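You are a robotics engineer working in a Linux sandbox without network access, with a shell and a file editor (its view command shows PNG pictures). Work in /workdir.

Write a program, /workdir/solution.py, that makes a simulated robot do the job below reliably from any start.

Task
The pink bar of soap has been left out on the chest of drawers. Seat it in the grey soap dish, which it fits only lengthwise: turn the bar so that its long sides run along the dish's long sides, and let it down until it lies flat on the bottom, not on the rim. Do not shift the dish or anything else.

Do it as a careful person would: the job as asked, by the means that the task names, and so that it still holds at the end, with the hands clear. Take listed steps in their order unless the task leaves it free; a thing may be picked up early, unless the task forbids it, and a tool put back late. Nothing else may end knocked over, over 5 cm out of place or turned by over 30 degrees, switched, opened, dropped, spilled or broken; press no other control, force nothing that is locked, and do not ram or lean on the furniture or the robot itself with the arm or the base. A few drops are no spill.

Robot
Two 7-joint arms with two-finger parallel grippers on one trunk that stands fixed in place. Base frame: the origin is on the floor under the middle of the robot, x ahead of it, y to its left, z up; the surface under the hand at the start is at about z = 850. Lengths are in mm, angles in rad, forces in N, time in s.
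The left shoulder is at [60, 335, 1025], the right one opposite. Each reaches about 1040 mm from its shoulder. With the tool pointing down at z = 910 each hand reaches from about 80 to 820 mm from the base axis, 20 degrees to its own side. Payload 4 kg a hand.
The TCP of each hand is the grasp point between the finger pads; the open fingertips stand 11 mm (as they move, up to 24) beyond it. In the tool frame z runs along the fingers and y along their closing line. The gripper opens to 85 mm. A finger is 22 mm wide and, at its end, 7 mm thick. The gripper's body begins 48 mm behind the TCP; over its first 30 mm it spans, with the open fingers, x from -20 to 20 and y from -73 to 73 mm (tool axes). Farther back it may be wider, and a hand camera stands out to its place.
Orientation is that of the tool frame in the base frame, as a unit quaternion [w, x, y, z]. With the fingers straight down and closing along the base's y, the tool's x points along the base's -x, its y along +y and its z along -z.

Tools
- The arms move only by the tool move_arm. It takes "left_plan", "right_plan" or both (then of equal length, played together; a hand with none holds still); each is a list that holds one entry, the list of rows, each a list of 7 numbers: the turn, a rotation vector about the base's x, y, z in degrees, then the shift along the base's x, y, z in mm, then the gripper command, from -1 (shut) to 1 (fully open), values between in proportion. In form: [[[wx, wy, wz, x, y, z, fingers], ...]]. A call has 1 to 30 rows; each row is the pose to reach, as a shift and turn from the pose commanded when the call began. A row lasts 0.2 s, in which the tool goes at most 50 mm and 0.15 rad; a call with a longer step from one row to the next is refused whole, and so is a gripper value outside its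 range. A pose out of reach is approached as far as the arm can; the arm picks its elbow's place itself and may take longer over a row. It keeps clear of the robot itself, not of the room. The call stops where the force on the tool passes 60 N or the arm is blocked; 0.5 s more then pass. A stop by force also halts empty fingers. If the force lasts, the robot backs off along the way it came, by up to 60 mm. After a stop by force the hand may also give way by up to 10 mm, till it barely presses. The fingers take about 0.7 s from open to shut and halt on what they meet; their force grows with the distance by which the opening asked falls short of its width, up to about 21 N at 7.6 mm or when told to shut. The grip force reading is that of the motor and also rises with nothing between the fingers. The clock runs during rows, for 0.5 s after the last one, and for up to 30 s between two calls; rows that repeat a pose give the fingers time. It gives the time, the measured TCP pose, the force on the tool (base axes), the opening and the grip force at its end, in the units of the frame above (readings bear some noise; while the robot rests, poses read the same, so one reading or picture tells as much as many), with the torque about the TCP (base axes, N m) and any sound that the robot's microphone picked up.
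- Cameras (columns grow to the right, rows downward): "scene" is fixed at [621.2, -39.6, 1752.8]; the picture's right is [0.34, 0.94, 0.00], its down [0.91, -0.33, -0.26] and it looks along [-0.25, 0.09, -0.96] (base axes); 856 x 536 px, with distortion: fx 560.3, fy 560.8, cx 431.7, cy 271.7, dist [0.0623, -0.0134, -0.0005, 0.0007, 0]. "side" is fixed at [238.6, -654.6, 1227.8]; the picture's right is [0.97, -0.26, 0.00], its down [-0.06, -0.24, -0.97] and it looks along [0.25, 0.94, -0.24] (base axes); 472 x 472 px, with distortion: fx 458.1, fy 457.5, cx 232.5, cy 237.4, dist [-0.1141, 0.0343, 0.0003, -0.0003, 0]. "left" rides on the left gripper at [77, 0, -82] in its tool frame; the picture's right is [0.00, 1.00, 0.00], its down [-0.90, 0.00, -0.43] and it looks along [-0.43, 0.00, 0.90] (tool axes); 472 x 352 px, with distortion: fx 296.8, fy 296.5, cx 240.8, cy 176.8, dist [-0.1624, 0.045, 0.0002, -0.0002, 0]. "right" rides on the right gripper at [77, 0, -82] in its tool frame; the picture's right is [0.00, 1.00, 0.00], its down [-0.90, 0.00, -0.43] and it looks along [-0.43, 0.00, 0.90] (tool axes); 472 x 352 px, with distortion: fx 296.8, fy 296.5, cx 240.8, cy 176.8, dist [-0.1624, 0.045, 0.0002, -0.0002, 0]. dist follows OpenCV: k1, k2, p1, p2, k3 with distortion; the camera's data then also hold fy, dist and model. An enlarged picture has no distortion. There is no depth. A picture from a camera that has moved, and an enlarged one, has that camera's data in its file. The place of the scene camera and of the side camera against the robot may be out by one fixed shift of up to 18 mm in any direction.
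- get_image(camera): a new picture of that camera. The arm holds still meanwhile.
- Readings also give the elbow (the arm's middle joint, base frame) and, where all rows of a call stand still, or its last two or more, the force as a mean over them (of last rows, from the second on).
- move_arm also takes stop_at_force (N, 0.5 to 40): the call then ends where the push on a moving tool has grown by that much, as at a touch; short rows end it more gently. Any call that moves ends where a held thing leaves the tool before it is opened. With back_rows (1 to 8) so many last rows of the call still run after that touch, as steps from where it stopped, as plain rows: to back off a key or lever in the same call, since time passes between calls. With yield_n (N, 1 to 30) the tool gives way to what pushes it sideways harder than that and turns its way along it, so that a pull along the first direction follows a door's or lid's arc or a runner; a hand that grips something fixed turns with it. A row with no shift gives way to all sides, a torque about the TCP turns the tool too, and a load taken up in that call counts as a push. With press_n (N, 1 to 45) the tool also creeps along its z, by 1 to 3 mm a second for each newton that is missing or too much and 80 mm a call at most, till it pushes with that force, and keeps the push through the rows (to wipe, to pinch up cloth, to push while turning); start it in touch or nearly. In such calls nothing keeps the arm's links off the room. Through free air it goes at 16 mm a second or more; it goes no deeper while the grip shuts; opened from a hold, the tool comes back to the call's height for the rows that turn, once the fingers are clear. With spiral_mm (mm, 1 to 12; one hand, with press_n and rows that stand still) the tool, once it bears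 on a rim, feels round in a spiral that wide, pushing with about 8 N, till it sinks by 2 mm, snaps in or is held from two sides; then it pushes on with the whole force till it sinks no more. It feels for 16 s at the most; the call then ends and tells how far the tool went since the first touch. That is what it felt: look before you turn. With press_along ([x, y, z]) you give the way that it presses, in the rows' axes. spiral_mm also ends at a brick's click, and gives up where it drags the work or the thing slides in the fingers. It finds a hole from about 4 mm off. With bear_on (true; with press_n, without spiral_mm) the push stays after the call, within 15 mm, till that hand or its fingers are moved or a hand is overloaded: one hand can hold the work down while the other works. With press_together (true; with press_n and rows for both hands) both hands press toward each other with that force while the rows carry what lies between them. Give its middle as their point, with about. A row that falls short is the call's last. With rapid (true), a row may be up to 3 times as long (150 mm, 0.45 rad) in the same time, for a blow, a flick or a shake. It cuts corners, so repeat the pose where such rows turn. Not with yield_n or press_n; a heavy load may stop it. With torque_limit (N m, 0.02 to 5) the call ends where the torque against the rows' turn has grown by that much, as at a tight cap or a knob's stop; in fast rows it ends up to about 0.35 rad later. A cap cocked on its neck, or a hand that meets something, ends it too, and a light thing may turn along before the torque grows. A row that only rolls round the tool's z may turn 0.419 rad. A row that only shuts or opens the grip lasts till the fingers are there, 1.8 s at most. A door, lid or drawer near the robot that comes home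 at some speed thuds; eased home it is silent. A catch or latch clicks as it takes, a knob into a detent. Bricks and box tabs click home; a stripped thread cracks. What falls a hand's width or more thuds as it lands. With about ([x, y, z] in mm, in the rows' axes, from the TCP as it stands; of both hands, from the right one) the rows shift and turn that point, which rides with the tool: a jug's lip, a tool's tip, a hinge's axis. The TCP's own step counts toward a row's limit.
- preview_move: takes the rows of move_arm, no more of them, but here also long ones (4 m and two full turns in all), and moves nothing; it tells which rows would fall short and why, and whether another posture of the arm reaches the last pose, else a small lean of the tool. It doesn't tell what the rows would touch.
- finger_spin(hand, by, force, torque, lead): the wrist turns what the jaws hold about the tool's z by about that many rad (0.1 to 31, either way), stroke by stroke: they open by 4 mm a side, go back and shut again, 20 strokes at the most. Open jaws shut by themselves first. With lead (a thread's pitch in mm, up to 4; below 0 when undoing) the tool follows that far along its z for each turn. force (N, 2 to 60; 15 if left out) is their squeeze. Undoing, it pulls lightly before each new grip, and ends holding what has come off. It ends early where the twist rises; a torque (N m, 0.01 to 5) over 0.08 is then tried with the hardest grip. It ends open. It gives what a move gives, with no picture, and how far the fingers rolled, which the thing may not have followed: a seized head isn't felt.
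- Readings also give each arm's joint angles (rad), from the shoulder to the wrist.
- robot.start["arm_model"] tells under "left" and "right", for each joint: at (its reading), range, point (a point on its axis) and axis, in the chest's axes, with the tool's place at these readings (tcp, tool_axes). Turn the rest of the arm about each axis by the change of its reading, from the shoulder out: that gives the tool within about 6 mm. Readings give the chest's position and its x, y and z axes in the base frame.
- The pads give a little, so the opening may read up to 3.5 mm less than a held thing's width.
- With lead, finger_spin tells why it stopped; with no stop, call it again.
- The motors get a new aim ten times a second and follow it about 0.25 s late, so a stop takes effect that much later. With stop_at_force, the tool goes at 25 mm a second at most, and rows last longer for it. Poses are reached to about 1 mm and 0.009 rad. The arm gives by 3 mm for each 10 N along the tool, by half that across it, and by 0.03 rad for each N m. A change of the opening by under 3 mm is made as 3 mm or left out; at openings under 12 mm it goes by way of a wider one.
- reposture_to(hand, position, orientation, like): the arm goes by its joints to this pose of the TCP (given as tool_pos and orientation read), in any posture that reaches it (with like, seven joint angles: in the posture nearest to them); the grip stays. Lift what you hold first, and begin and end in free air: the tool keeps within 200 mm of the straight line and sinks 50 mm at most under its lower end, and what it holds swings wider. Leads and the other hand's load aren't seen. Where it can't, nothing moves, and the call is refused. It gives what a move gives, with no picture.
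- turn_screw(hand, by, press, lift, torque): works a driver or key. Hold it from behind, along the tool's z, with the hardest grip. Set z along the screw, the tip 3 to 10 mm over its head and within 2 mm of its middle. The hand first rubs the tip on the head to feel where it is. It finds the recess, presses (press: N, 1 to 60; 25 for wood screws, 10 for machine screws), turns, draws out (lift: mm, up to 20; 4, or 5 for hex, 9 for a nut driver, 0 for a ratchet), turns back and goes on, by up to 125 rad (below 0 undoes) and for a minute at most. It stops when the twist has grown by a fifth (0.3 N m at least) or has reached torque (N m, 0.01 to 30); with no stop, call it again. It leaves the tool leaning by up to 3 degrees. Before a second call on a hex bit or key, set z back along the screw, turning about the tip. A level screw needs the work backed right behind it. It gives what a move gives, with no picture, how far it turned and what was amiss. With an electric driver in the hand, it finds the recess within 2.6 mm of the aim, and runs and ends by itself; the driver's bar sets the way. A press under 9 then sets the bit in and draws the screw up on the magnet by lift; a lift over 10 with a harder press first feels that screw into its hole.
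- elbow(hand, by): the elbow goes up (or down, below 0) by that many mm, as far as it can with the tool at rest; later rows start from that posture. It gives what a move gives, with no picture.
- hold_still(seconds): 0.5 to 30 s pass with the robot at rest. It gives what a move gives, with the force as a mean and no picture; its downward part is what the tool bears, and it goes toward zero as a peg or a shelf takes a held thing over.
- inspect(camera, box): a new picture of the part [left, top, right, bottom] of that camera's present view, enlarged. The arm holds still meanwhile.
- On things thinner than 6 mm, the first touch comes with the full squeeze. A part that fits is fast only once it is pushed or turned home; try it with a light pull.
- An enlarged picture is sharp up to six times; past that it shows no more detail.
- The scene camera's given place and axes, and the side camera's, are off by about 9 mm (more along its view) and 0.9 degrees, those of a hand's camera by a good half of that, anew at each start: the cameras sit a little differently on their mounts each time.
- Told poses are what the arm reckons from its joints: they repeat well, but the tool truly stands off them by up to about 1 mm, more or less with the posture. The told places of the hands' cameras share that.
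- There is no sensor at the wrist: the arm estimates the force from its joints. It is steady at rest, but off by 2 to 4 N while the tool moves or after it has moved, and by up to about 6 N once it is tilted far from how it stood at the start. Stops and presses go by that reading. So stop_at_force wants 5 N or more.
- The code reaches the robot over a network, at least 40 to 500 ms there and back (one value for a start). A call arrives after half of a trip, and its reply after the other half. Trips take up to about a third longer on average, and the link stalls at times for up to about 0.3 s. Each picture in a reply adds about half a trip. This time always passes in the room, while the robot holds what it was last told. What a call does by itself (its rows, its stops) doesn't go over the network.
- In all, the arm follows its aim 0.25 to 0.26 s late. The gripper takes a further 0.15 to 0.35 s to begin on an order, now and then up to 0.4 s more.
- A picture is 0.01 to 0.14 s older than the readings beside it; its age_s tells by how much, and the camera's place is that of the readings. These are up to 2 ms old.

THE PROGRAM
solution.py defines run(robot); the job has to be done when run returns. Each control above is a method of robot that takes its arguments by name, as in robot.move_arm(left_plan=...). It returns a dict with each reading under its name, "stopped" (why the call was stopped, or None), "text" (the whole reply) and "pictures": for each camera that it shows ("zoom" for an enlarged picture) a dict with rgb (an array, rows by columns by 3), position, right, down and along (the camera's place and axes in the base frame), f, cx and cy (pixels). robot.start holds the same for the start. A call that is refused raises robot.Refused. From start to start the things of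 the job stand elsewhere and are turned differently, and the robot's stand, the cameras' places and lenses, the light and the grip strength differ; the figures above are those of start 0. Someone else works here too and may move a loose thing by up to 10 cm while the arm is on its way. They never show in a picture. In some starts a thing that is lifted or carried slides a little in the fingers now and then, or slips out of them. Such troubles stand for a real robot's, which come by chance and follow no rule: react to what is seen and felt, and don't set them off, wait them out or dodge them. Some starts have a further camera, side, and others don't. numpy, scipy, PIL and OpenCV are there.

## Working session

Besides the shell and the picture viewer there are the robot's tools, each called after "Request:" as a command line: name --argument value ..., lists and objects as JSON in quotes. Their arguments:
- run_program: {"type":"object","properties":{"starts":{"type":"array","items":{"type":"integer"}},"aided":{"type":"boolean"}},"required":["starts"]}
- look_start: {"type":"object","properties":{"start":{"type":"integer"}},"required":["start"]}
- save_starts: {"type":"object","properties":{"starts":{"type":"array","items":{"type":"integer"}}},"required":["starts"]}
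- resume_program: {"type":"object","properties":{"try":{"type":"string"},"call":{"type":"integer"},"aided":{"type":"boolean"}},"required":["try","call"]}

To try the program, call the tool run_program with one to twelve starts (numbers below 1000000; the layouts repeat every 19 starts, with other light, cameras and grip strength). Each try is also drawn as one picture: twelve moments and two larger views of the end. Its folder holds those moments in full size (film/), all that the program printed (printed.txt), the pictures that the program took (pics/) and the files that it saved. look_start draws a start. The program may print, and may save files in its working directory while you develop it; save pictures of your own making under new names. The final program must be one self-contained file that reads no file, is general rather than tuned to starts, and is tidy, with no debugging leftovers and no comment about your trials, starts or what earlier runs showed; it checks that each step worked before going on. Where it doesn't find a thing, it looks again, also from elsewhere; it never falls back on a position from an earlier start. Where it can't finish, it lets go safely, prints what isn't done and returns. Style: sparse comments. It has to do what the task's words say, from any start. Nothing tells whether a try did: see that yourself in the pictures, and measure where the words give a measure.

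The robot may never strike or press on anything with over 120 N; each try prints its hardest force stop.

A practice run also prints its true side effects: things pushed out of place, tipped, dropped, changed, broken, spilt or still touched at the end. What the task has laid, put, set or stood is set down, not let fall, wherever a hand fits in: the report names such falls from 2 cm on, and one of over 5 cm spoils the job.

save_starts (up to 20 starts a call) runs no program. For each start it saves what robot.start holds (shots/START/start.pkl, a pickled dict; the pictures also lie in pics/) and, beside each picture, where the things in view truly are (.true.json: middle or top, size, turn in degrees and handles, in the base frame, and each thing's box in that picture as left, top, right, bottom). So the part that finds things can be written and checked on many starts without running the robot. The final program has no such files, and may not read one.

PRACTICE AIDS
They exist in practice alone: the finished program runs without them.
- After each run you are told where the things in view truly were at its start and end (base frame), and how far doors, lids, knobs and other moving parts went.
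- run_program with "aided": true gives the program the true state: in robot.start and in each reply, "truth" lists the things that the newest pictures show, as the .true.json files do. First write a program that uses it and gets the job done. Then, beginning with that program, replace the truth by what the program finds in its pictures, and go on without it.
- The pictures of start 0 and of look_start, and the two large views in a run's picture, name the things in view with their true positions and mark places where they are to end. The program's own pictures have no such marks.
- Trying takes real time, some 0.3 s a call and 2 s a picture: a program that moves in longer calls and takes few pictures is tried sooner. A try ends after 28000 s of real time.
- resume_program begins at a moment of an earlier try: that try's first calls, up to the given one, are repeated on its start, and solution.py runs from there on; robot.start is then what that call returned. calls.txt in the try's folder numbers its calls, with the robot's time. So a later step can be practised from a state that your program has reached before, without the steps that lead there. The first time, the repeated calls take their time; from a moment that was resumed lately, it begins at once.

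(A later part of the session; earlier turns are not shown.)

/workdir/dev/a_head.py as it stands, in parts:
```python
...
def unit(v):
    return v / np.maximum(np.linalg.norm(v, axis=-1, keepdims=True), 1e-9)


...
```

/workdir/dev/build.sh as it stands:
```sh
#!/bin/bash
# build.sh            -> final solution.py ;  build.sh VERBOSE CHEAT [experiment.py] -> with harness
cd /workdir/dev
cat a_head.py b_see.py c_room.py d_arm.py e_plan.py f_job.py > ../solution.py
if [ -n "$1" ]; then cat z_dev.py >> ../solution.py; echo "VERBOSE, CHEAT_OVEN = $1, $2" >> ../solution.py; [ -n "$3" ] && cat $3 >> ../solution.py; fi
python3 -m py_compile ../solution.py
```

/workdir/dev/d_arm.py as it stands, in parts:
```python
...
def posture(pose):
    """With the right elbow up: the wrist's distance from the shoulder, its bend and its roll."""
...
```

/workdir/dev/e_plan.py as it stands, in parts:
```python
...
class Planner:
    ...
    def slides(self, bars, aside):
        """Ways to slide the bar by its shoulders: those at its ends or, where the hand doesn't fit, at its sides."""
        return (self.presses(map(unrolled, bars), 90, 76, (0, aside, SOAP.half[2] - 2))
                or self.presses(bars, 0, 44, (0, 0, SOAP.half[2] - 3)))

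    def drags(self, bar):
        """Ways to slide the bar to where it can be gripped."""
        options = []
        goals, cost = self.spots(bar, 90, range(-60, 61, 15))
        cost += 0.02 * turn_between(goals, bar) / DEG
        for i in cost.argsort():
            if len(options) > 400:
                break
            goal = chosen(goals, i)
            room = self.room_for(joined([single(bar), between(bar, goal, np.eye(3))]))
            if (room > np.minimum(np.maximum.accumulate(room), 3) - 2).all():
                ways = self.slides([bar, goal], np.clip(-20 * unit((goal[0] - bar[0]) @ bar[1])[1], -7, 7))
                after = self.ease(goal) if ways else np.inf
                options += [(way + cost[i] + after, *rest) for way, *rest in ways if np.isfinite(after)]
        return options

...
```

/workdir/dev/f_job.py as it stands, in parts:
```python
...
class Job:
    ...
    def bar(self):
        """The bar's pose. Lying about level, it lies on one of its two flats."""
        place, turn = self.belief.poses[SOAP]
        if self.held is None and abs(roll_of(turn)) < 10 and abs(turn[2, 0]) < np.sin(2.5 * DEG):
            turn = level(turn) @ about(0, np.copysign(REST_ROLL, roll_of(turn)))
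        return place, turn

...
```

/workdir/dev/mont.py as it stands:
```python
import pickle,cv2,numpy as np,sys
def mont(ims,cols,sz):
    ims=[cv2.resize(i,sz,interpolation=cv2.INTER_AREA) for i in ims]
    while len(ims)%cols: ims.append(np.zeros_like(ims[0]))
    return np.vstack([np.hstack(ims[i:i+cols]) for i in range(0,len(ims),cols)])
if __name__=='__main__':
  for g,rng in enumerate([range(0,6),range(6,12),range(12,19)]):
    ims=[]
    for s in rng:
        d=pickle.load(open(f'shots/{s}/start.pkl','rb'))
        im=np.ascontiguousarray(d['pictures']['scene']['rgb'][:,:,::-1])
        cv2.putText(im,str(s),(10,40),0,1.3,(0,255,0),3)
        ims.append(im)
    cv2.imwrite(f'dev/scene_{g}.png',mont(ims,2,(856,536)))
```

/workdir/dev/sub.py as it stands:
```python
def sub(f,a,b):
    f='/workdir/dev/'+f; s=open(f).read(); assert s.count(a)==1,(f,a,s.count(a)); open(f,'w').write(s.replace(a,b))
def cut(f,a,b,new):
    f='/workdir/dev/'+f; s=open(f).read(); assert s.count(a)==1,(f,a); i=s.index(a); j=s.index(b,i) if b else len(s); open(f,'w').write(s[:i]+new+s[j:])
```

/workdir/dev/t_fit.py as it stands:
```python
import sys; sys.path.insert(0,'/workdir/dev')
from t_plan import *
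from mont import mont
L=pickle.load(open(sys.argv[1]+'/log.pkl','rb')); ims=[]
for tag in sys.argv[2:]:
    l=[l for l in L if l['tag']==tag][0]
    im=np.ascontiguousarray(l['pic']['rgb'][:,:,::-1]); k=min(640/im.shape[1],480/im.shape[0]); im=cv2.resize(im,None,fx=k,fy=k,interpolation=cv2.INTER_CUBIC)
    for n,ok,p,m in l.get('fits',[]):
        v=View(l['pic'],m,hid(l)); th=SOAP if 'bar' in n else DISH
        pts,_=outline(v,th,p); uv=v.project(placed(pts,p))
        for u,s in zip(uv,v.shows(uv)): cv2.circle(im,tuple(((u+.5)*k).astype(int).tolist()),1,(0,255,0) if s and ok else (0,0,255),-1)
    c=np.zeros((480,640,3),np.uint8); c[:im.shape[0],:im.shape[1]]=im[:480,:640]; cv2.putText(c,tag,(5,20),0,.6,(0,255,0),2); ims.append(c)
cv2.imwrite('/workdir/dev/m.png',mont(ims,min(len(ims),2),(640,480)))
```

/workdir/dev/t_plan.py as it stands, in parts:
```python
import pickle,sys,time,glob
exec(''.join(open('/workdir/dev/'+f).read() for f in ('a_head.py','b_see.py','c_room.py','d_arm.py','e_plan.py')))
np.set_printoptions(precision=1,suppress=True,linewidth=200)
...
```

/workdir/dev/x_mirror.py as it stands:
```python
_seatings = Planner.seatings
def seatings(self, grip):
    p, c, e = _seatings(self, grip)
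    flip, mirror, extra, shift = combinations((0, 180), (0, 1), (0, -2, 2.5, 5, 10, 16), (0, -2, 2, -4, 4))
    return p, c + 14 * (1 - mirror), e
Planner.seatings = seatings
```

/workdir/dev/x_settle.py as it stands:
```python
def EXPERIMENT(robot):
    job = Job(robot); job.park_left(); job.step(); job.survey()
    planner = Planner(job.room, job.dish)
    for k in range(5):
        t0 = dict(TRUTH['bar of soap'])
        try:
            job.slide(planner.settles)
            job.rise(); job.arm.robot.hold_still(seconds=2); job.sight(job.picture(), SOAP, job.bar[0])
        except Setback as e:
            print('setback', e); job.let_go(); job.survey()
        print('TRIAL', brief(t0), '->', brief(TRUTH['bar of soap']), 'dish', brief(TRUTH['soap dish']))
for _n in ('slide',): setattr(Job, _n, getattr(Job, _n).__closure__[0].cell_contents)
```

Request:
run_program --starts '[64,57,65]' --aided true

```text
start 64: the program ran to its end; ended at 281 s after 167 calls; force stops 0; side effects: none; picture: runs/032_start64/film.png
truly, at the start (base frame, mm): bar of soap middle [561.0, 178.0, 865.0], turned -20.0 degrees; soap dish middle [555.0, 44.0, 862.0], turned 106.0 degrees; mini oven temperature dial middle [383.0, 259.0, 1042.0], turned to -0.0 degrees (shut 0.0, open 270.0); mini oven timer dial middle [383.0, 259.0, 944.0], turned to 0.0 degrees (shut 0.0, open 270.0); dial middle [589.0, -130.0, 898.0], turned to 0.0 degrees (shut 0.0, open 355.0); polymer clay bear middle [390.0, -35.0, 857.0], turned -100.0 degrees; kitchen timer middle [589.0, -130.0, 867.0], turned -90.0 degrees; small baking tin middle [389.0, 0.0, 857.0], turned 90.0 degrees; mini oven door middle [397.0, 479.0, 993.0], turned to -0.0 degrees (shut 0.0, open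 88.0); polymer clay heart middle [388.0, 35.0, 857.0], turned -100.0 degrees
truly, at the end (base frame, mm): bar of soap middle [686.0, 51.0, 865.0], turned -157.0 degrees; soap dish middle [555.0, 44.0, 862.0], turned 106.0 degrees; mini oven cord middle [793.0, 123.0, 890.0]; dial middle [589.0, -130.0, 898.0], turned to 0.0 degrees (shut 0.0, open 355.0); kitchen timer middle [589.0, -130.0, 867.0], turned -90.0 degrees; mini oven temperature dial middle [383.0, 259.0, 1042.0], turned to -0.0 degrees (shut 0.0, open 270.0); mini oven door middle [397.0, 479.0, 993.0], turned to -0.0 degrees (shut 0.0, open 88.0); polymer clay heart middle [388.0, 35.0, 857.0], turned -100.0 degrees; small baking tin middle [389.0, 0.0, 857.0], turned 90.0 degrees; polymer clay bear middle [390.0, -35.0, 857.0], turned -100.0 degrees; top chest drawer middle [510.0, 250.0, 721.0], slid to 0.0 (shut 0.0, open 393.0); mini oven timer dial middle [383.0, 259.0, 944.0], turned to 0.0 degrees (shut 0.0, open 270.0)
truly, parts that move: mini oven temperature dial turns from 0 (shut) to 270 (open) degrees: -0 at the start, -0 to -0 on the way, -0 at the end; mini oven timer dial turns from 0 (shut) to 270 (open) degrees: 0 at the start, 0 to 0 on the way, 0 at the end; dial turns from 0 (shut) to 355 (open) degrees: 0 at the start, 0 to 0 on the way, 0 at the end; mini oven door turns from 0 (shut) to 88 (open) degrees: -0 at the start, -0 to -0 on the way, -0 at the end; top chest drawer slides from 0 (shut) to 393 (open) mm: 0 at the start, 0 to 0 on the way, 0 at the end; second chest drawer slides from 0 (shut) to 393 (open) mm: 0 at the start, 0 to 0 on the way, 0 at the end
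TRIAL 76 lean 36 want [ 90. -10.] 30 err [ 1. 11.] 0 t 11
TRIAL 76 lean 30 want [-60.  13.] 45 err [-6. 19.] 1 t 11
TRIAL 76 lean 36 want [ 60. -27.] 15 err [ 3. -1.] -0 t 0
TRIAL 76 lean 30 want [60. 33.] 30 err [3. 3.] 2 t 11
TRIAL 76 lean 30 want [20.  7.] 45 err [3. 6.] 4 t 11
TRIAL 44 lean 30 want [-33. -61.] 30 err [ 4. -5.] 3 t 11
TRIAL 44 lean 19 want [-26.  27.] 0 err [ 1. -1.] 1 t 11
TRIAL 44 lean 30 want [ 46. -13.] 15 err [-4. -0.] 2 t 11
TRIAL 44 lean 13 want [-13.  53.] 0 err [ 1. -0.] 0 t 11
cpu 22

start 57: the program ran to its end; ended at 340 s after 170 calls; force stops 0; side effects: none; picture: runs/032_start57/film.png
truly, at the start (base frame, mm): bar of soap middle [411.0, 73.0, 865.0], turned -3.0 degrees; soap dish middle [670.0, 33.0, 862.0], turned -91.0 degrees; mini oven temperature dial middle [383.0, 158.0, 1042.0], turned to -0.0 degrees (shut 0.0, open 270.0); mini oven timer dial middle [383.0, 158.0, 944.0], turned to 0.0 degrees (shut 0.0, open 270.0); mini oven door middle [397.0, 379.0, 993.0], turned to -0.0 degrees (shut 0.0, open 88.0); polymer clay bear middle [451.0, -106.0, 857.0], turned -100.0 degrees; small baking tin middle [450.0, -71.0, 857.0], turned 90.0 degrees; polymer clay heart middle [449.0, -36.0, 857.0], turned -100.0 degrees; dial middle [650.0, -201.0, 898.0], turned to 0.0 degrees (shut 0.0, open 355.0); kitchen timer middle [650.0, -201.0, 867.0], turned -90.0 degrees; top chest drawer middle [510.0, 150.0, 721.0], slid to 0.0 (shut 0.0, open 393.0)
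truly, at the end (base frame, mm): bar of soap middle [564.0, 50.0, 865.0], turned -34.0 degrees; soap dish middle [670.0, 33.0, 862.0], turned -91.0 degrees; polymer clay heart middle [449.0, -36.0, 857.0], turned -100.0 degrees; small baking tin middle [450.0, -71.0, 857.0], turned 90.0 degrees; polymer clay bear middle [451.0, -106.0, 857.0], turned -100.0 degrees; mini oven timer dial middle [383.0, 158.0, 944.0], turned to 0.0 degrees (shut 0.0, open 270.0); mini oven cord middle [793.0, 22.0, 890.0]; top chest drawer middle [510.0, 150.0, 721.0], slid to 0.0 (shut 0.0, open 393.0); mini oven temperature dial middle [383.0, 158.0, 1042.0], turned to -0.0 degrees (shut 0.0, open 270.0); dial middle [650.0, -201.0, 898.0], turned to 0.0 degrees (shut 0.0, open 355.0); kitchen timer middle [650.0, -201.0, 867.0], turned -90.0 degrees; mini oven door middle [397.0, 379.0, 993.0], turned to -0.0 degrees (shut 0.0, open 88.0); second chest drawer middle [509.0, 150.0, 545.0], slid to 0.0 (shut 0.0, open 393.0)
truly, parts that move: mini oven temperature dial turns from 0 (shut) to 270 (open) degrees: -0 at the start, -0 to -0 on the way, -0 at the end; mini oven timer dial turns from 0 (shut) to 270 (open) degrees: 0 at the start, 0 to 0 on the way, 0 at the end; mini oven door turns from 0 (shut) to 88 (open) degrees: -0 at the start, -0 to -0 on the way, -0 at the end; dial turns from 0 (shut) to 355 (open) degrees: 0 at the start, 0 to 0 on the way, 0 at the end; top chest drawer slides from 0 (shut) to 393 (open) mm: 0 at the start, 0 to 0 on the way, 0 at the end; second chest drawer slides from 0 (shut) to 393 (open) mm: 0 at the start, 0 to 0 on the way, 0 at the end
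TRIAL 76 lean 24 want [50.  0.] 30 err [1. 1.] 0 t 0
TRIAL 44 lean 36 want [ 7. -7.] 30 err [-0. -2.] 1 t 0
TRIAL 76 lean 24 want [-0. 13.] 45 err [-1.  2.] -1 t 11
TRIAL 44 lean 36 want [-0.  7.] 45 err [-0.  4.] 0 t 0
TRIAL 44 lean 36 want [13. 20.] 15 err [-1. -0.] -0 t 0
TRIAL 44 lean 36 want [54. 53.] 15 err [-2.  0.] 0 t 0
TRIAL 44 lean 36 want [  7. -20.] 30 err [ 4. -3.] 1 t 0
TRIAL 44 lean 30 want [40.  7.] 15 err [-2. -1.] -2 t 0
TRIAL 76 lean 24 want [-33.   7.] 45 err [-3.  1.] 1 t 0
cpu 19

start 65: the program ran to its end; ended at 254 s after 174 calls; force stops 0; side effects: none; picture: runs/032_start65/film.png
truly, at the start (base frame, mm): bar of soap middle [537.0, 277.0, 865.0], turned 14.0 degrees; soap dish middle [653.0, 100.0, 862.0], turned 90.0 degrees; mini oven temperature dial middle [382.0, 359.0, 1042.0], turned to -0.0 degrees (shut 0.0, open 270.0); mini oven timer dial middle [382.0, 359.0, 944.0], turned to 0.0 degrees (shut 0.0, open 270.0); polymer clay bear middle [524.0, 65.0, 857.0], turned -100.0 degrees; small baking tin middle [523.0, 100.0, 857.0], turned 90.0 degrees; polymer clay heart middle [522.0, 135.0, 857.0], turned -100.0 degrees; mini oven door middle [397.0, 579.0, 993.0], turned to -0.0 degrees (shut 0.0, open 88.0); dial middle [723.0, -30.0, 898.0], turned to 0.0 degrees (shut 0.0, open 355.0); kitchen timer middle [723.0, -30.0, 867.0], turned -90.0 degrees
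truly, at the end (base frame, mm): bar of soap middle [575.0, 233.0, 865.0], turned 4.0 degrees; soap dish middle [653.0, 100.0, 862.0], turned 90.0 degrees; polymer clay heart middle [522.0, 135.0, 857.0], turned -100.0 degrees; small baking tin middle [523.0, 100.0, 857.0], turned 90.0 degrees; polymer clay bear middle [524.0, 65.0, 857.0], turned -100.0 degrees; mini oven cord middle [793.0, 223.0, 890.0]; mini oven temperature dial middle [382.0, 359.0, 1042.0], turned to -0.0 degrees (shut 0.0, open 270.0); mini oven timer dial middle [382.0, 359.0, 944.0], turned to 0.0 degrees (shut 0.0, open 270.0); top chest drawer middle [510.0, 350.0, 721.0], slid to 0.0 (shut 0.0, open 393.0); dial middle [723.0, -30.0, 898.0], turned to 0.0 degrees (shut 0.0, open 355.0); mini oven plug middle [838.0, 150.0, 1050.0], turned -90.0 degrees; kitchen timer middle [723.0, -30.0, 867.0], turned -90.0 degrees; mini oven door middle [397.0, 579.0, 993.0], turned to -0.0 degrees (shut 0.0, open 88.0); second chest drawer middle [509.0, 350.0, 545.0], slid to 0.0 (shut 0.0, open 393.0)
truly, parts that move: mini oven temperature dial turns from 0 (shut) to 270 (open) degrees: -0 at the start, -0 to -0 on the way, -0 at the end; mini oven timer dial turns from 0 (shut) to 270 (open) degrees: 0 at the start, 0 to 0 on the way, 0 at the end; mini oven door turns from 0 (shut) to 88 (open) degrees: -0 at the start, -0 to -0 on the way, -0 at the end; dial turns from 0 (shut) to 355 (open) degrees: 0 at the start, 0 to 0 on the way, 0 at the end; top chest drawer slides from 0 (shut) to 393 (open) mm: 0 at the start, 0 to 0 on the way, 0 at the end; second chest drawer slides from 0 (shut) to 393 (open) mm: 0 at the start, 0 to 0 on the way, 0 at the end
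setback the bar was moved
TRIAL 76 lean 30 want [-20.  -7.] 30 err [-3.  0.] -0 t 0
TRIAL 76 lean 18 want [ 47. -47.] 45 err [ 2. -2.] -1 t 0
TRIAL 76 lean 30 want [-12.  33.] 1 err [0. 1.] -1 t 11
TRIAL 76 lean 36 want [ 27. -13.] 30 err [ 0. -2.] 0 t 0
TRIAL 76 lean 30 want [20.  7.] 15 err [-0.  3.] -0 t 11
TRIAL 76 lean 30 want [-7. 27.] 15 err [-1.  0.] 0 t 11
TRIAL 76 lean 30 want [20. 13.] 15 err [-1.  2.] 0 t 11
TRIAL 76 lean 36 want [  7. -40.] 30 err [1. 4.] -4 t 11
cpu 22
```

```bash
cd /workdir/dev; grep -E 'soap|setback' ../runs/032_start65/full.txt | head -8 | cut -c1-100; grep -m1 '^  slide' ../runs/032_start65/full.txt; python3 - <<'E'
from sub import *
sub('e_plan.py', "                ways = self.slides([bar, goal], np.clip(-20 * unit((goal[0] - bar[0]) @ bar[1])[1], -7, 7))\n", "                sideways = unit((goal[0] - bar[0]) @ (bar[1] + goal[1]))[1]\n                ways = self.slides([bar, goal], np.clip(-25 * sideways, -7, 7))\n")
sub('x_settle.py', "for k in range(5):", "for k in range(3):")
E
cat x_mirror.py x_settle.py > x_both.py; cd ..; dev/build.sh 1 0 x_both.py;  python3 dev/t_plan.py runs/012_start7
```

```text
    rightz8 soap err [-3.5  3.9 -0. ] 0.4 roll -8.2 pitch -0.1 /0 z 865
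    rightz15 soap err [-0.1 -2.  -0. ] 0.2 roll -9.0 pitch -0.2 /0 z 865
    rightz25 soap err [-0.  -1.5 -0.2] 0.2 roll -9.0 pitch -0.2 /0 z 865
    right28 soap no fit
setback the bar was moved
    rightz35 soap err [-0.3 -1.2  0. ] -0.1 roll -4.8 pitch 0.0 /0 z 865
    rightz42 soap err [-0.4 -1.5 -0.1] 0.1 roll -6.1 pitch 0.1 /0 z 865
    rightz52 soap err [-0.3 -1.2 -0.1] 0.1 roll -5.9 pitch 0.1 /0 z 865
  slide t34 w 76.4 [479 243 865] y10 t0 [653 100 862] y90 t0
runs/012_start7 back 826.0 grasps 0 direct 0 ease inf seat min 0.0 4.2s drags 403 7.9 76 [ 65.5 -44.5   0.1] 45 7.2s
```

Request:
run_program --starts '[42,47,62,49]' --aided true

```text
start 42: the program ran to its end; ended at 151 s after 110 calls; force stops 0; side effects: none; picture: runs/033_start42/film.png
truly, at the start (base frame, mm): bar of soap middle [449.0, 93.0, 865.0], turned -20.0 degrees; soap dish middle [586.0, -57.0, 862.0], turned -31.0 degrees; mini oven temperature dial middle [383.0, 208.0, 1042.0], turned to -0.0 degrees (shut 0.0, open 270.0); mini oven timer dial middle [383.0, 208.0, 944.0], turned to 0.0 degrees (shut 0.0, open 270.0); mini oven door middle [397.0, 429.0, 993.0], turned to -0.0 degrees (shut 0.0, open 88.0); polymer clay bear middle [392.0, -85.0, 857.0], turned -100.0 degrees; small baking tin middle [391.0, -50.0, 857.0], turned 90.0 degrees; polymer clay heart middle [390.0, -15.0, 857.0], turned -100.0 degrees; dial middle [591.0, -180.0, 898.0], turned to 0.0 degrees (shut 0.0, open 355.0); kitchen timer middle [591.0, -180.0, 867.0], turned -90.0 degrees; top chest drawer middle [510.0, 200.0, 721.0], slid to 0.0 (shut 0.0, open 393.0)
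truly, at the end (base frame, mm): bar of soap middle [583.0, -62.0, 874.0], turned -31.0 degrees; soap dish middle [586.0, -57.0, 862.0], turned -31.0 degrees; dial middle [591.0, -180.0, 898.0], turned to 0.0 degrees (shut 0.0, open 355.0); kitchen timer middle [591.0, -180.0, 867.0], turned -90.0 degrees; polymer clay heart middle [390.0, -15.0, 857.0], turned -100.0 degrees; small baking tin middle [391.0, -50.0, 857.0], turned 90.0 degrees; polymer clay bear middle [392.0, -85.0, 857.0], turned -100.0 degrees; mini oven cord middle [793.0, 72.0, 890.0]; mini oven plug middle [838.0, 0.0, 1050.0], turned -90.0 degrees; mini oven door middle [397.0, 429.0, 993.0], turned to -0.0 degrees (shut 0.0, open 88.0); mini oven temperature dial middle [383.0, 208.0, 1042.0], turned to -0.0 degrees (shut 0.0, open 270.0); mini oven timer dial middle [383.0, 208.0, 944.0], turned to 0.0 degrees (shut 0.0, open 270.0); top chest drawer middle [510.0, 200.0, 721.0], slid to 0.0 (shut 0.0, open 393.0)
truly, parts that move: mini oven temperature dial turns from 0 (shut) to 270 (open) degrees: -0 at the start, -0 to -0 on the way, -0 at the end; mini oven timer dial turns from 0 (shut) to 270 (open) degrees: 0 at the start, 0 to 0 on the way, 0 at the end; mini oven door turns from 0 (shut) to 88 (open) degrees: -0 at the start, -0 to -0 on the way, -0 at the end; dial turns from 0 (shut) to 355 (open) degrees: 0 at the start, 0 to 0 on the way, 0 at the end; top chest drawer slides from 0 (shut) to 393 (open) mm: 0 at the start, 0 to 0 on the way, 0 at the end; second chest drawer slides from 0 (shut) to 393 (open) mm: 0 at the start, 0 to 0 on the way, 0 at the end
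  pick t34 w 53.6 [449  93 903] y-19 t0 [586 -57 862] y-31 t0
  seat t46 w 58.7 [587 -56 874] y-31 t11 [586 -57 862] y-31 t0
TRIAL [587 -56 874] y-31 t11 -> [586 -57 874] y-31 t0 dish [586 -57 862] y-31 t0
TRIAL [586 -57 874] y-31 t0 -> [587 -57 874] y-31 t0 dish [586 -57 862] y-31 t0
TRIAL [587 -57 874] y-31 t0 -> [583 -62 874] y-31 t0 dish [586 -57 862] y-31 t0
cpu 16

start 47: the program ran to its end; ended at 164 s after 110 calls; force stops 0; side effects: none; picture: runs/033_start47/film.png
truly, at the start (base frame, mm): bar of soap middle [667.0, 71.0, 865.0], turned -17.0 degrees; soap dish middle [652.0, -50.0, 862.0], turned 90.0 degrees; mini oven temperature dial middle [383.0, 209.0, 1042.0], turned to -0.0 degrees (shut 0.0, open 270.0); mini oven timer dial middle [383.0, 209.0, 944.0], turned to 0.0 degrees (shut 0.0, open 270.0); mini oven door middle [397.0, 429.0, 993.0], turned to -0.0 degrees (shut 0.0, open 88.0); polymer clay bear middle [523.0, -85.0, 857.0], turned -100.0 degrees; small baking tin middle [522.0, -50.0, 857.0], turned 90.0 degrees; polymer clay heart middle [521.0, -15.0, 857.0], turned -100.0 degrees; dial middle [722.0, -180.0, 898.0], turned to 0.0 degrees (shut 0.0, open 355.0); kitchen timer middle [722.0, -180.0, 867.0], turned -90.0 degrees; top chest drawer middle [510.0, 200.0, 721.0], slid to 0.0 (shut 0.0, open 393.0); mini oven plug middle [838.0, 0.0, 1050.0], turned -90.0 degrees
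truly, at the end (base frame, mm): bar of soap middle [648.0, -50.0, 874.0], turned -90.0 degrees; soap dish middle [652.0, -49.0, 862.0], turned 90.0 degrees; dial middle [722.0, -180.0, 898.0], turned to 0.0 degrees (shut 0.0, open 355.0); kitchen timer middle [722.0, -180.0, 867.0], turned -90.0 degrees; small baking tin middle [522.0, -50.0, 857.0], turned 90.0 degrees; polymer clay heart middle [521.0, -15.0, 857.0], turned -100.0 degrees; polymer clay bear middle [523.0, -85.0, 857.0], turned -100.0 degrees; mini oven cord middle [793.0, 73.0, 890.0]; mini oven plug middle [838.0, 0.0, 1050.0], turned -90.0 degrees; mini oven door middle [397.0, 429.0, 993.0], turned to -0.0 degrees (shut 0.0, open 88.0); mini oven temperature dial middle [383.0, 209.0, 1042.0], turned to -0.0 degrees (shut 0.0, open 270.0); top chest drawer middle [510.0, 200.0, 721.0], slid to 0.0 (shut 0.0, open 393.0); mini oven timer dial middle [383.0, 209.0, 944.0], turned to 0.0 degrees (shut 0.0, open 270.0)
truly, parts that move: mini oven temperature dial turns from 0 (shut) to 270 (open) degrees: -0 at the start, -0 to -0 on the way, -0 at the end; mini oven timer dial turns from 0 (shut) to 270 (open) degrees: 0 at the start, 0 to 0 on the way, 0 at the end; mini oven door turns from 0 (shut) to 88 (open) degrees: -0 at the start, -0 to -0 on the way, -0 at the end; dial turns from 0 (shut) to 355 (open) degrees: 0 at the start, 0 to 0 on the way, 0 at the end; top chest drawer slides from 0 (shut) to 393 (open) mm: 0 at the start, 0 to 0 on the way, 0 at the end; second chest drawer slides from 0 (shut) to 393 (open) mm: 0 at the start, 0 to 0 on the way, 0 at the end
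  pick t37 w 55.1 [666  70 902] y-18 t0 [652 -50 862] y90 t0
  seat t53 w 59.8 [659 -51 874] y-92 t0 [652 -50 862] y90 t0
TRIAL [659 -51 874] y-92 t0 -> [654 -51 874] y-90 t0 dish [652 -50 862] y90 t0
TRIAL [654 -51 874] y-90 t0 -> [653 -50 874] y-90 t0 dish [652 -49 862] y90 t0
TRIAL [653 -50 874] y-90 t0 -> [648 -50 874] y-90 t0 dish [652 -49 862] y90 t0
cpu 17

start 62: the program ran to its end; ended at 146 s after 120 calls; force stops 0; side effects: none; picture: runs/033_start62/film.png
truly, at the start (base frame, mm): bar of soap middle [657.0, 64.0, 865.0], turned -36.0 degrees; soap dish middle [798.0, -62.0, 862.0], turned 101.0 degrees; mini oven temperature dial middle [583.0, 159.0, 1042.0], turned to -0.0 degrees (shut 0.0, open 270.0); mini oven timer dial middle [583.0, 159.0, 944.0], turned to 0.0 degrees (shut 0.0, open 270.0); mini oven door middle [597.0, 379.0, 993.0], turned to -0.0 degrees (shut 0.0, open 88.0); polymer clay heart middle [613.0, -65.0, 857.0], turned -100.0 degrees; polymer clay bear middle [615.0, -135.0, 857.0], turned -100.0 degrees; small baking tin middle [614.0, -100.0, 857.0], turned 90.0 degrees
truly, at the end (base frame, mm): bar of soap middle [783.0, -66.0, 874.0], turned -80.0 degrees; soap dish middle [794.0, -62.0, 862.0], turned 101.0 degrees; dial middle [814.0, -230.0, 898.0], turned to 0.0 degrees (shut 0.0, open 355.0); kitchen timer middle [814.0, -230.0, 867.0], turned -90.0 degrees; polymer clay heart middle [613.0, -65.0, 857.0], turned -100.0 degrees; small baking tin middle [614.0, -100.0, 857.0], turned 90.0 degrees; polymer clay bear middle [615.0, -135.0, 857.0], turned -100.0 degrees; mini oven cord middle [993.0, 23.0, 890.0]; mini oven plug middle [1038.0, -50.0, 1050.0], turned -90.0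 degrees; mini oven timer dial middle [583.0, 159.0, 944.0], turned to 0.0 degrees (shut 0.0, open 270.0); top chest drawer middle [710.0, 150.0, 721.0], slid to 0.0 (shut 0.0, open 393.0); mini oven temperature dial middle [583.0, 159.0, 1042.0], turned to -0.0 degrees (shut 0.0, open 270.0); mini oven door middle [597.0, 379.0, 993.0], turned to -0.0 degrees (shut 0.0, open 88.0); second chest drawer middle [709.0, 150.0, 545.0], slid to 0.0 (shut 0.0, open 393.0)
truly, parts that move: mini oven temperature dial turns from 0 (shut) to 270 (open) degrees: -0 at the start, -0 to -0 on the way, -0 at the end; mini oven timer dial turns from 0 (shut) to 270 (open) degrees: 0 at the start, 0 to 0 on the way, 0 at the end; mini oven door turns from 0 (shut) to 88 (open) degrees: -0 at the start, -0 to -0 on the way, -0 at the end; dial turns from 0 (shut) to 355 (open) degrees: 0 at the start, 0 to 0 on the way, 0 at the end; top chest drawer slides from 0 (shut) to 393 (open) mm: 0 at the start, 0 to 0 on the way, 0 at the end; second chest drawer slides from 0 (shut) to 393 (open) mm: 0 at the start, 0 to 0 on the way, 0 at the end
  pick t35 w 55.2 [657  64 903] y-36 t0 [798 -62 862] y101 t0
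  seat t48 w 59.1 [807 -59 874] y-80 t0 [798 -62 862] y101 t0
TRIAL [807 -59 874] y-80 t0 -> [790 -64 874] y-79 t0 dish [798 -62 862] y101 t0
TRIAL [790 -64 874] y-79 t0 -> [784 -63 874] y-78 t0 dish [795 -62 862] y101 t0
TRIAL [784 -63 874] y-78 t0 -> [783 -66 874] y-80 t0 dish [794 -62 862] y101 t0
cpu 18

start 49: the program ran to its end; ended at 179 s after 119 calls; force stops 0; side effects: none; picture: runs/033_start49/film.png
truly, at the start (base frame, mm): bar of soap middle [381.0, 122.0, 865.0], turned 130.0 degrees; soap dish middle [595.0, -48.0, 862.0], turned 14.0 degrees; mini oven temperature dial middle [333.0, 209.0, 1042.0], turned to -0.0 degrees (shut 0.0, open 270.0); mini oven timer dial middle [333.0, 209.0, 944.0], turned to 0.0 degrees (shut 0.0, open 270.0); polymer clay bear middle [401.0, -115.0, 857.0], turned -100.0 degrees; mini oven door middle [347.0, 429.0, 993.0], turned to -0.0 degrees (shut 0.0, open 88.0); dial middle [600.0, -210.0, 898.0], turned to 0.0 degrees (shut 0.0, open 355.0); small baking tin middle [400.0, -80.0, 857.0], turned 90.0 degrees; polymer clay heart middle [399.0, -45.0, 857.0], turned -100.0 degrees; kitchen timer middle [600.0, -210.0, 867.0], turned -90.0 degrees; mini oven plug middle [788.0, 0.0, 1050.0], turned -90.0 degrees
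truly, at the end (base frame, mm): bar of soap middle [595.0, -52.0, 874.0], turned 13.0 degrees; soap dish middle [595.0, -49.0, 862.0], turned 14.0 degrees; dial middle [600.0, -210.0, 898.0], turned to 0.0 degrees (shut 0.0, open 355.0); kitchen timer middle [600.0, -210.0, 867.0], turned -90.0 degrees; mini oven cord middle [743.0, 73.0, 890.0]; polymer clay heart middle [399.0, -45.0, 857.0], turned -100.0 degrees; small baking tin middle [400.0, -80.0, 857.0], turned 90.0 degrees; polymer clay bear middle [401.0, -115.0, 857.0], turned -100.0 degrees; mini oven plug middle [788.0, 0.0, 1050.0], turned -90.0 degrees; mini oven door middle [347.0, 429.0, 993.0], turned to -0.0 degrees (shut 0.0, open 88.0); mini oven temperature dial middle [333.0, 209.0, 1042.0], turned to -0.0 degrees (shut 0.0, open 270.0); top chest drawer middle [460.0, 200.0, 721.0], slid to 0.0 (shut 0.0, open 393.0); mini oven timer dial middle [333.0, 209.0, 944.0], turned to 0.0 degrees (shut 0.0, open 270.0)
truly, parts that move: mini oven temperature dial turns from 0 (shut) to 270 (open) degrees: -0 at the start, -0 to -0 on the way, -0 at the end; mini oven timer dial turns from 0 (shut) to 270 (open) degrees: 0 at the start, 0 to 0 on the way, 0 at the end; mini oven door turns from 0 (shut) to 88 (open) degrees: -0 at the start, -0 to -0 on the way, -0 at the end; dial turns from 0 (shut) to 355 (open) degrees: 0 at the start, 0 to 0 on the way, 0 at the end; top chest drawer slides from 0 (shut) to 393 (open) mm: 0 at the start, 0 to 0 on the way, 0 at the end; second chest drawer slides from 0 (shut) to 393 (open) mm: 0 at the start, 0 to 0 on the way, 0 at the end
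  pick t39 w 53.2 [381 122 903] y130 t0 [595 -48 862] y14 t0
  seat t59 w 59.6 [595 -47 874] y13 t11 [595 -49 862] y14 t0
TRIAL [595 -47 874] y13 t11 -> [594 -50 874] y13 t0 dish [595 -49 862] y14 t0
setback the bar was moved
  let_go t128 w 76.4 [594 -50 874] y13 t0 [595 -49 862] y14 t0
TRIAL [594 -50 874] y13 t0 -> [594 -50 874] y13 t0 dish [595 -49 862] y14 t0
TRIAL [594 -50 874] y13 t0 -> [595 -52 874] y13 t0 dish [595 -49 862] y14 t0
cpu 21
```

```bash
cd /workdir; T=$(grep -B3 'setback the bar' runs/033_start49/full.txt | grep soap | tail -2 | awk '{print $1}'); grep -B3 'setback the bar' runs/033_start49/full.txt | cut -c1-100; python3 dev/t_fit.py runs/033_start49 $T; cat >> dev/x_both.py <<'E'
_ci = Job.close_in
def close_in(self, o):
    r = _ci(self, o)
    if isinstance(r[1], list): print('  plan', r[0][0], [s[0] for s in r[1]], 'z', r[0][1][:, 2], 'bar y', self.bar[1][:, 1], 'stretch', posture(r[0])[0], self.arm.opening)
    return r
Job.close_in = close_in
E
dev/build.sh 2 0 x_both.py
```

```text
    rightz79 soap no fit
    rightz80 soap err [ 1.2 -1.   1.8] 0.2 roll -4.8 pitch 0.2 /0 z 874
    right83 soap no fit
setback the bar was moved
```

View /workdir/dev/m.png

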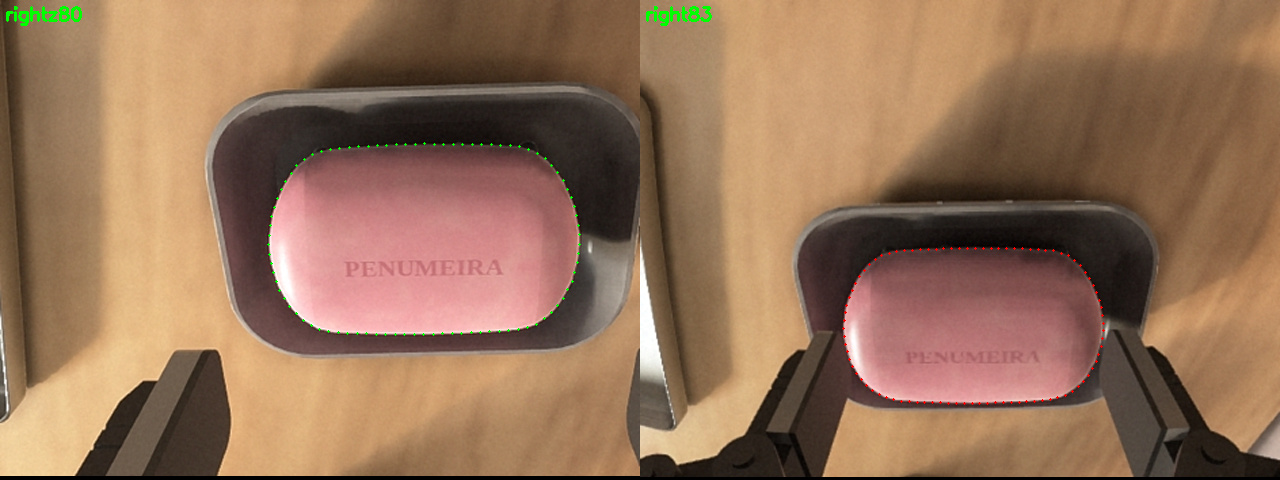

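Request:
run_program --starts '[62]' --aided true

```text
start 62: the program ran to its end; ended at 156 s after 143 calls; force stops 0; side effects: none; picture: runs/034_start62/film.png
truly, at the start (base frame, mm): bar of soap middle [657.0, 64.0, 865.0], turned -36.0 degrees; soap dish middle [798.0, -62.0, 862.0], turned 101.0 degrees; mini oven temperature dial middle [583.0, 159.0, 1042.0], turned to -0.0 degrees (shut 0.0, open 270.0); mini oven timer dial middle [583.0, 159.0, 944.0], turned to 0.0 degrees (shut 0.0, open 270.0); mini oven door middle [597.0, 379.0, 993.0], turned to -0.0 degrees (shut 0.0, open 88.0); polymer clay heart middle [613.0, -65.0, 857.0], turned -100.0 degrees; polymer clay bear middle [615.0, -135.0, 857.0], turned -100.0 degrees; small baking tin middle [614.0, -100.0, 857.0], turned 90.0 degrees
truly, at the end (base frame, mm): bar of soap middle [784.0, -61.0, 874.0], turned -79.0 degrees; soap dish middle [794.0, -62.0, 862.0], turned 101.0 degrees; dial middle [814.0, -230.0, 898.0], turned to 0.0 degrees (shut 0.0, open 355.0); kitchen timer middle [814.0, -230.0, 867.0], turned -90.0 degrees; polymer clay bear middle [615.0, -135.0, 857.0], turned -100.0 degrees; small baking tin middle [614.0, -100.0, 857.0], turned 90.0 degrees; polymer clay heart middle [613.0, -65.0, 857.0], turned -100.0 degrees; mini oven plug middle [1038.0, -50.0, 1050.0], turned -90.0 degrees; mini oven door middle [597.0, 379.0, 993.0], turned to -0.0 degrees (shut 0.0, open 88.0); mini oven temperature dial middle [583.0, 159.0, 1042.0], turned to -0.0 degrees (shut 0.0, open 270.0)
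truly, parts that move: mini oven temperature dial turns from 0 (shut) to 270 (open) degrees: -0 at the start, -0 to -0 on the way, -0 at the end; mini oven timer dial turns from 0 (shut) to 270 (open) degrees: 0 at the start, 0 to 0 on the way, 0 at the end; mini oven door turns from 0 (shut) to 88 (open) degrees: -0 at the start, -0 to -0 on the way, -0 at the end; dial turns from 0 (shut) to 355 (open) degrees: 0 at the start, 0 to 0 on the way, 0 at the end; top chest drawer slides from 0 (shut) to 393 (open) mm: 0 at the start, 0 to 0 on the way, 0 at the end; second chest drawer slides from 0 (shut) to 393 (open) mm: 0 at the start, 0 to 0 on the way, 0 at the end
  pick t34 w 54.7 [657  64 902] y-36 t5 [798 -62 862] y101 t0
  seat t47 w 59.6 [805 -60 874] y-79 t0 [798 -62 862] y101 t0
  plan [814.6 -59.5 905.2] [array([801. , -62.1, 904.1]), array([809.9, -60.4, 904.1])] z [ 0.4  0.1 -0.9] bar y [ 1.   0.2 -0.1] stretch 698.7689245761125 76
TRIAL [805 -60 874] y-79 t0 -> [791 -65 874] y-79 t0 dish [797 -62 862] y101 t0
  plan [799.2 -64.7 905.4] [array([799.3, -62.4, 904.3]), array([808.1, -60.8, 904.3])] z [ 0.5  0.1 -0.9] bar y [ 1.   0.2 -0.1] stretch 652.111050563829 76
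TRIAL [791 -65 874] y-79 t0 -> [784 -61 874] y-79 t0 dish [794 -62 862] y101 t0
setback the hand could not be lined up with the bar
  let_go t139 w 76.4 [784 -61 874] y-79 t0 [794 -62 862] y101 t0
TRIAL [784 -61 874] y-79 t0 -> [784 -61 874] y-79 t0 dish [794 -62 862] y101 t0
cpu 23
```

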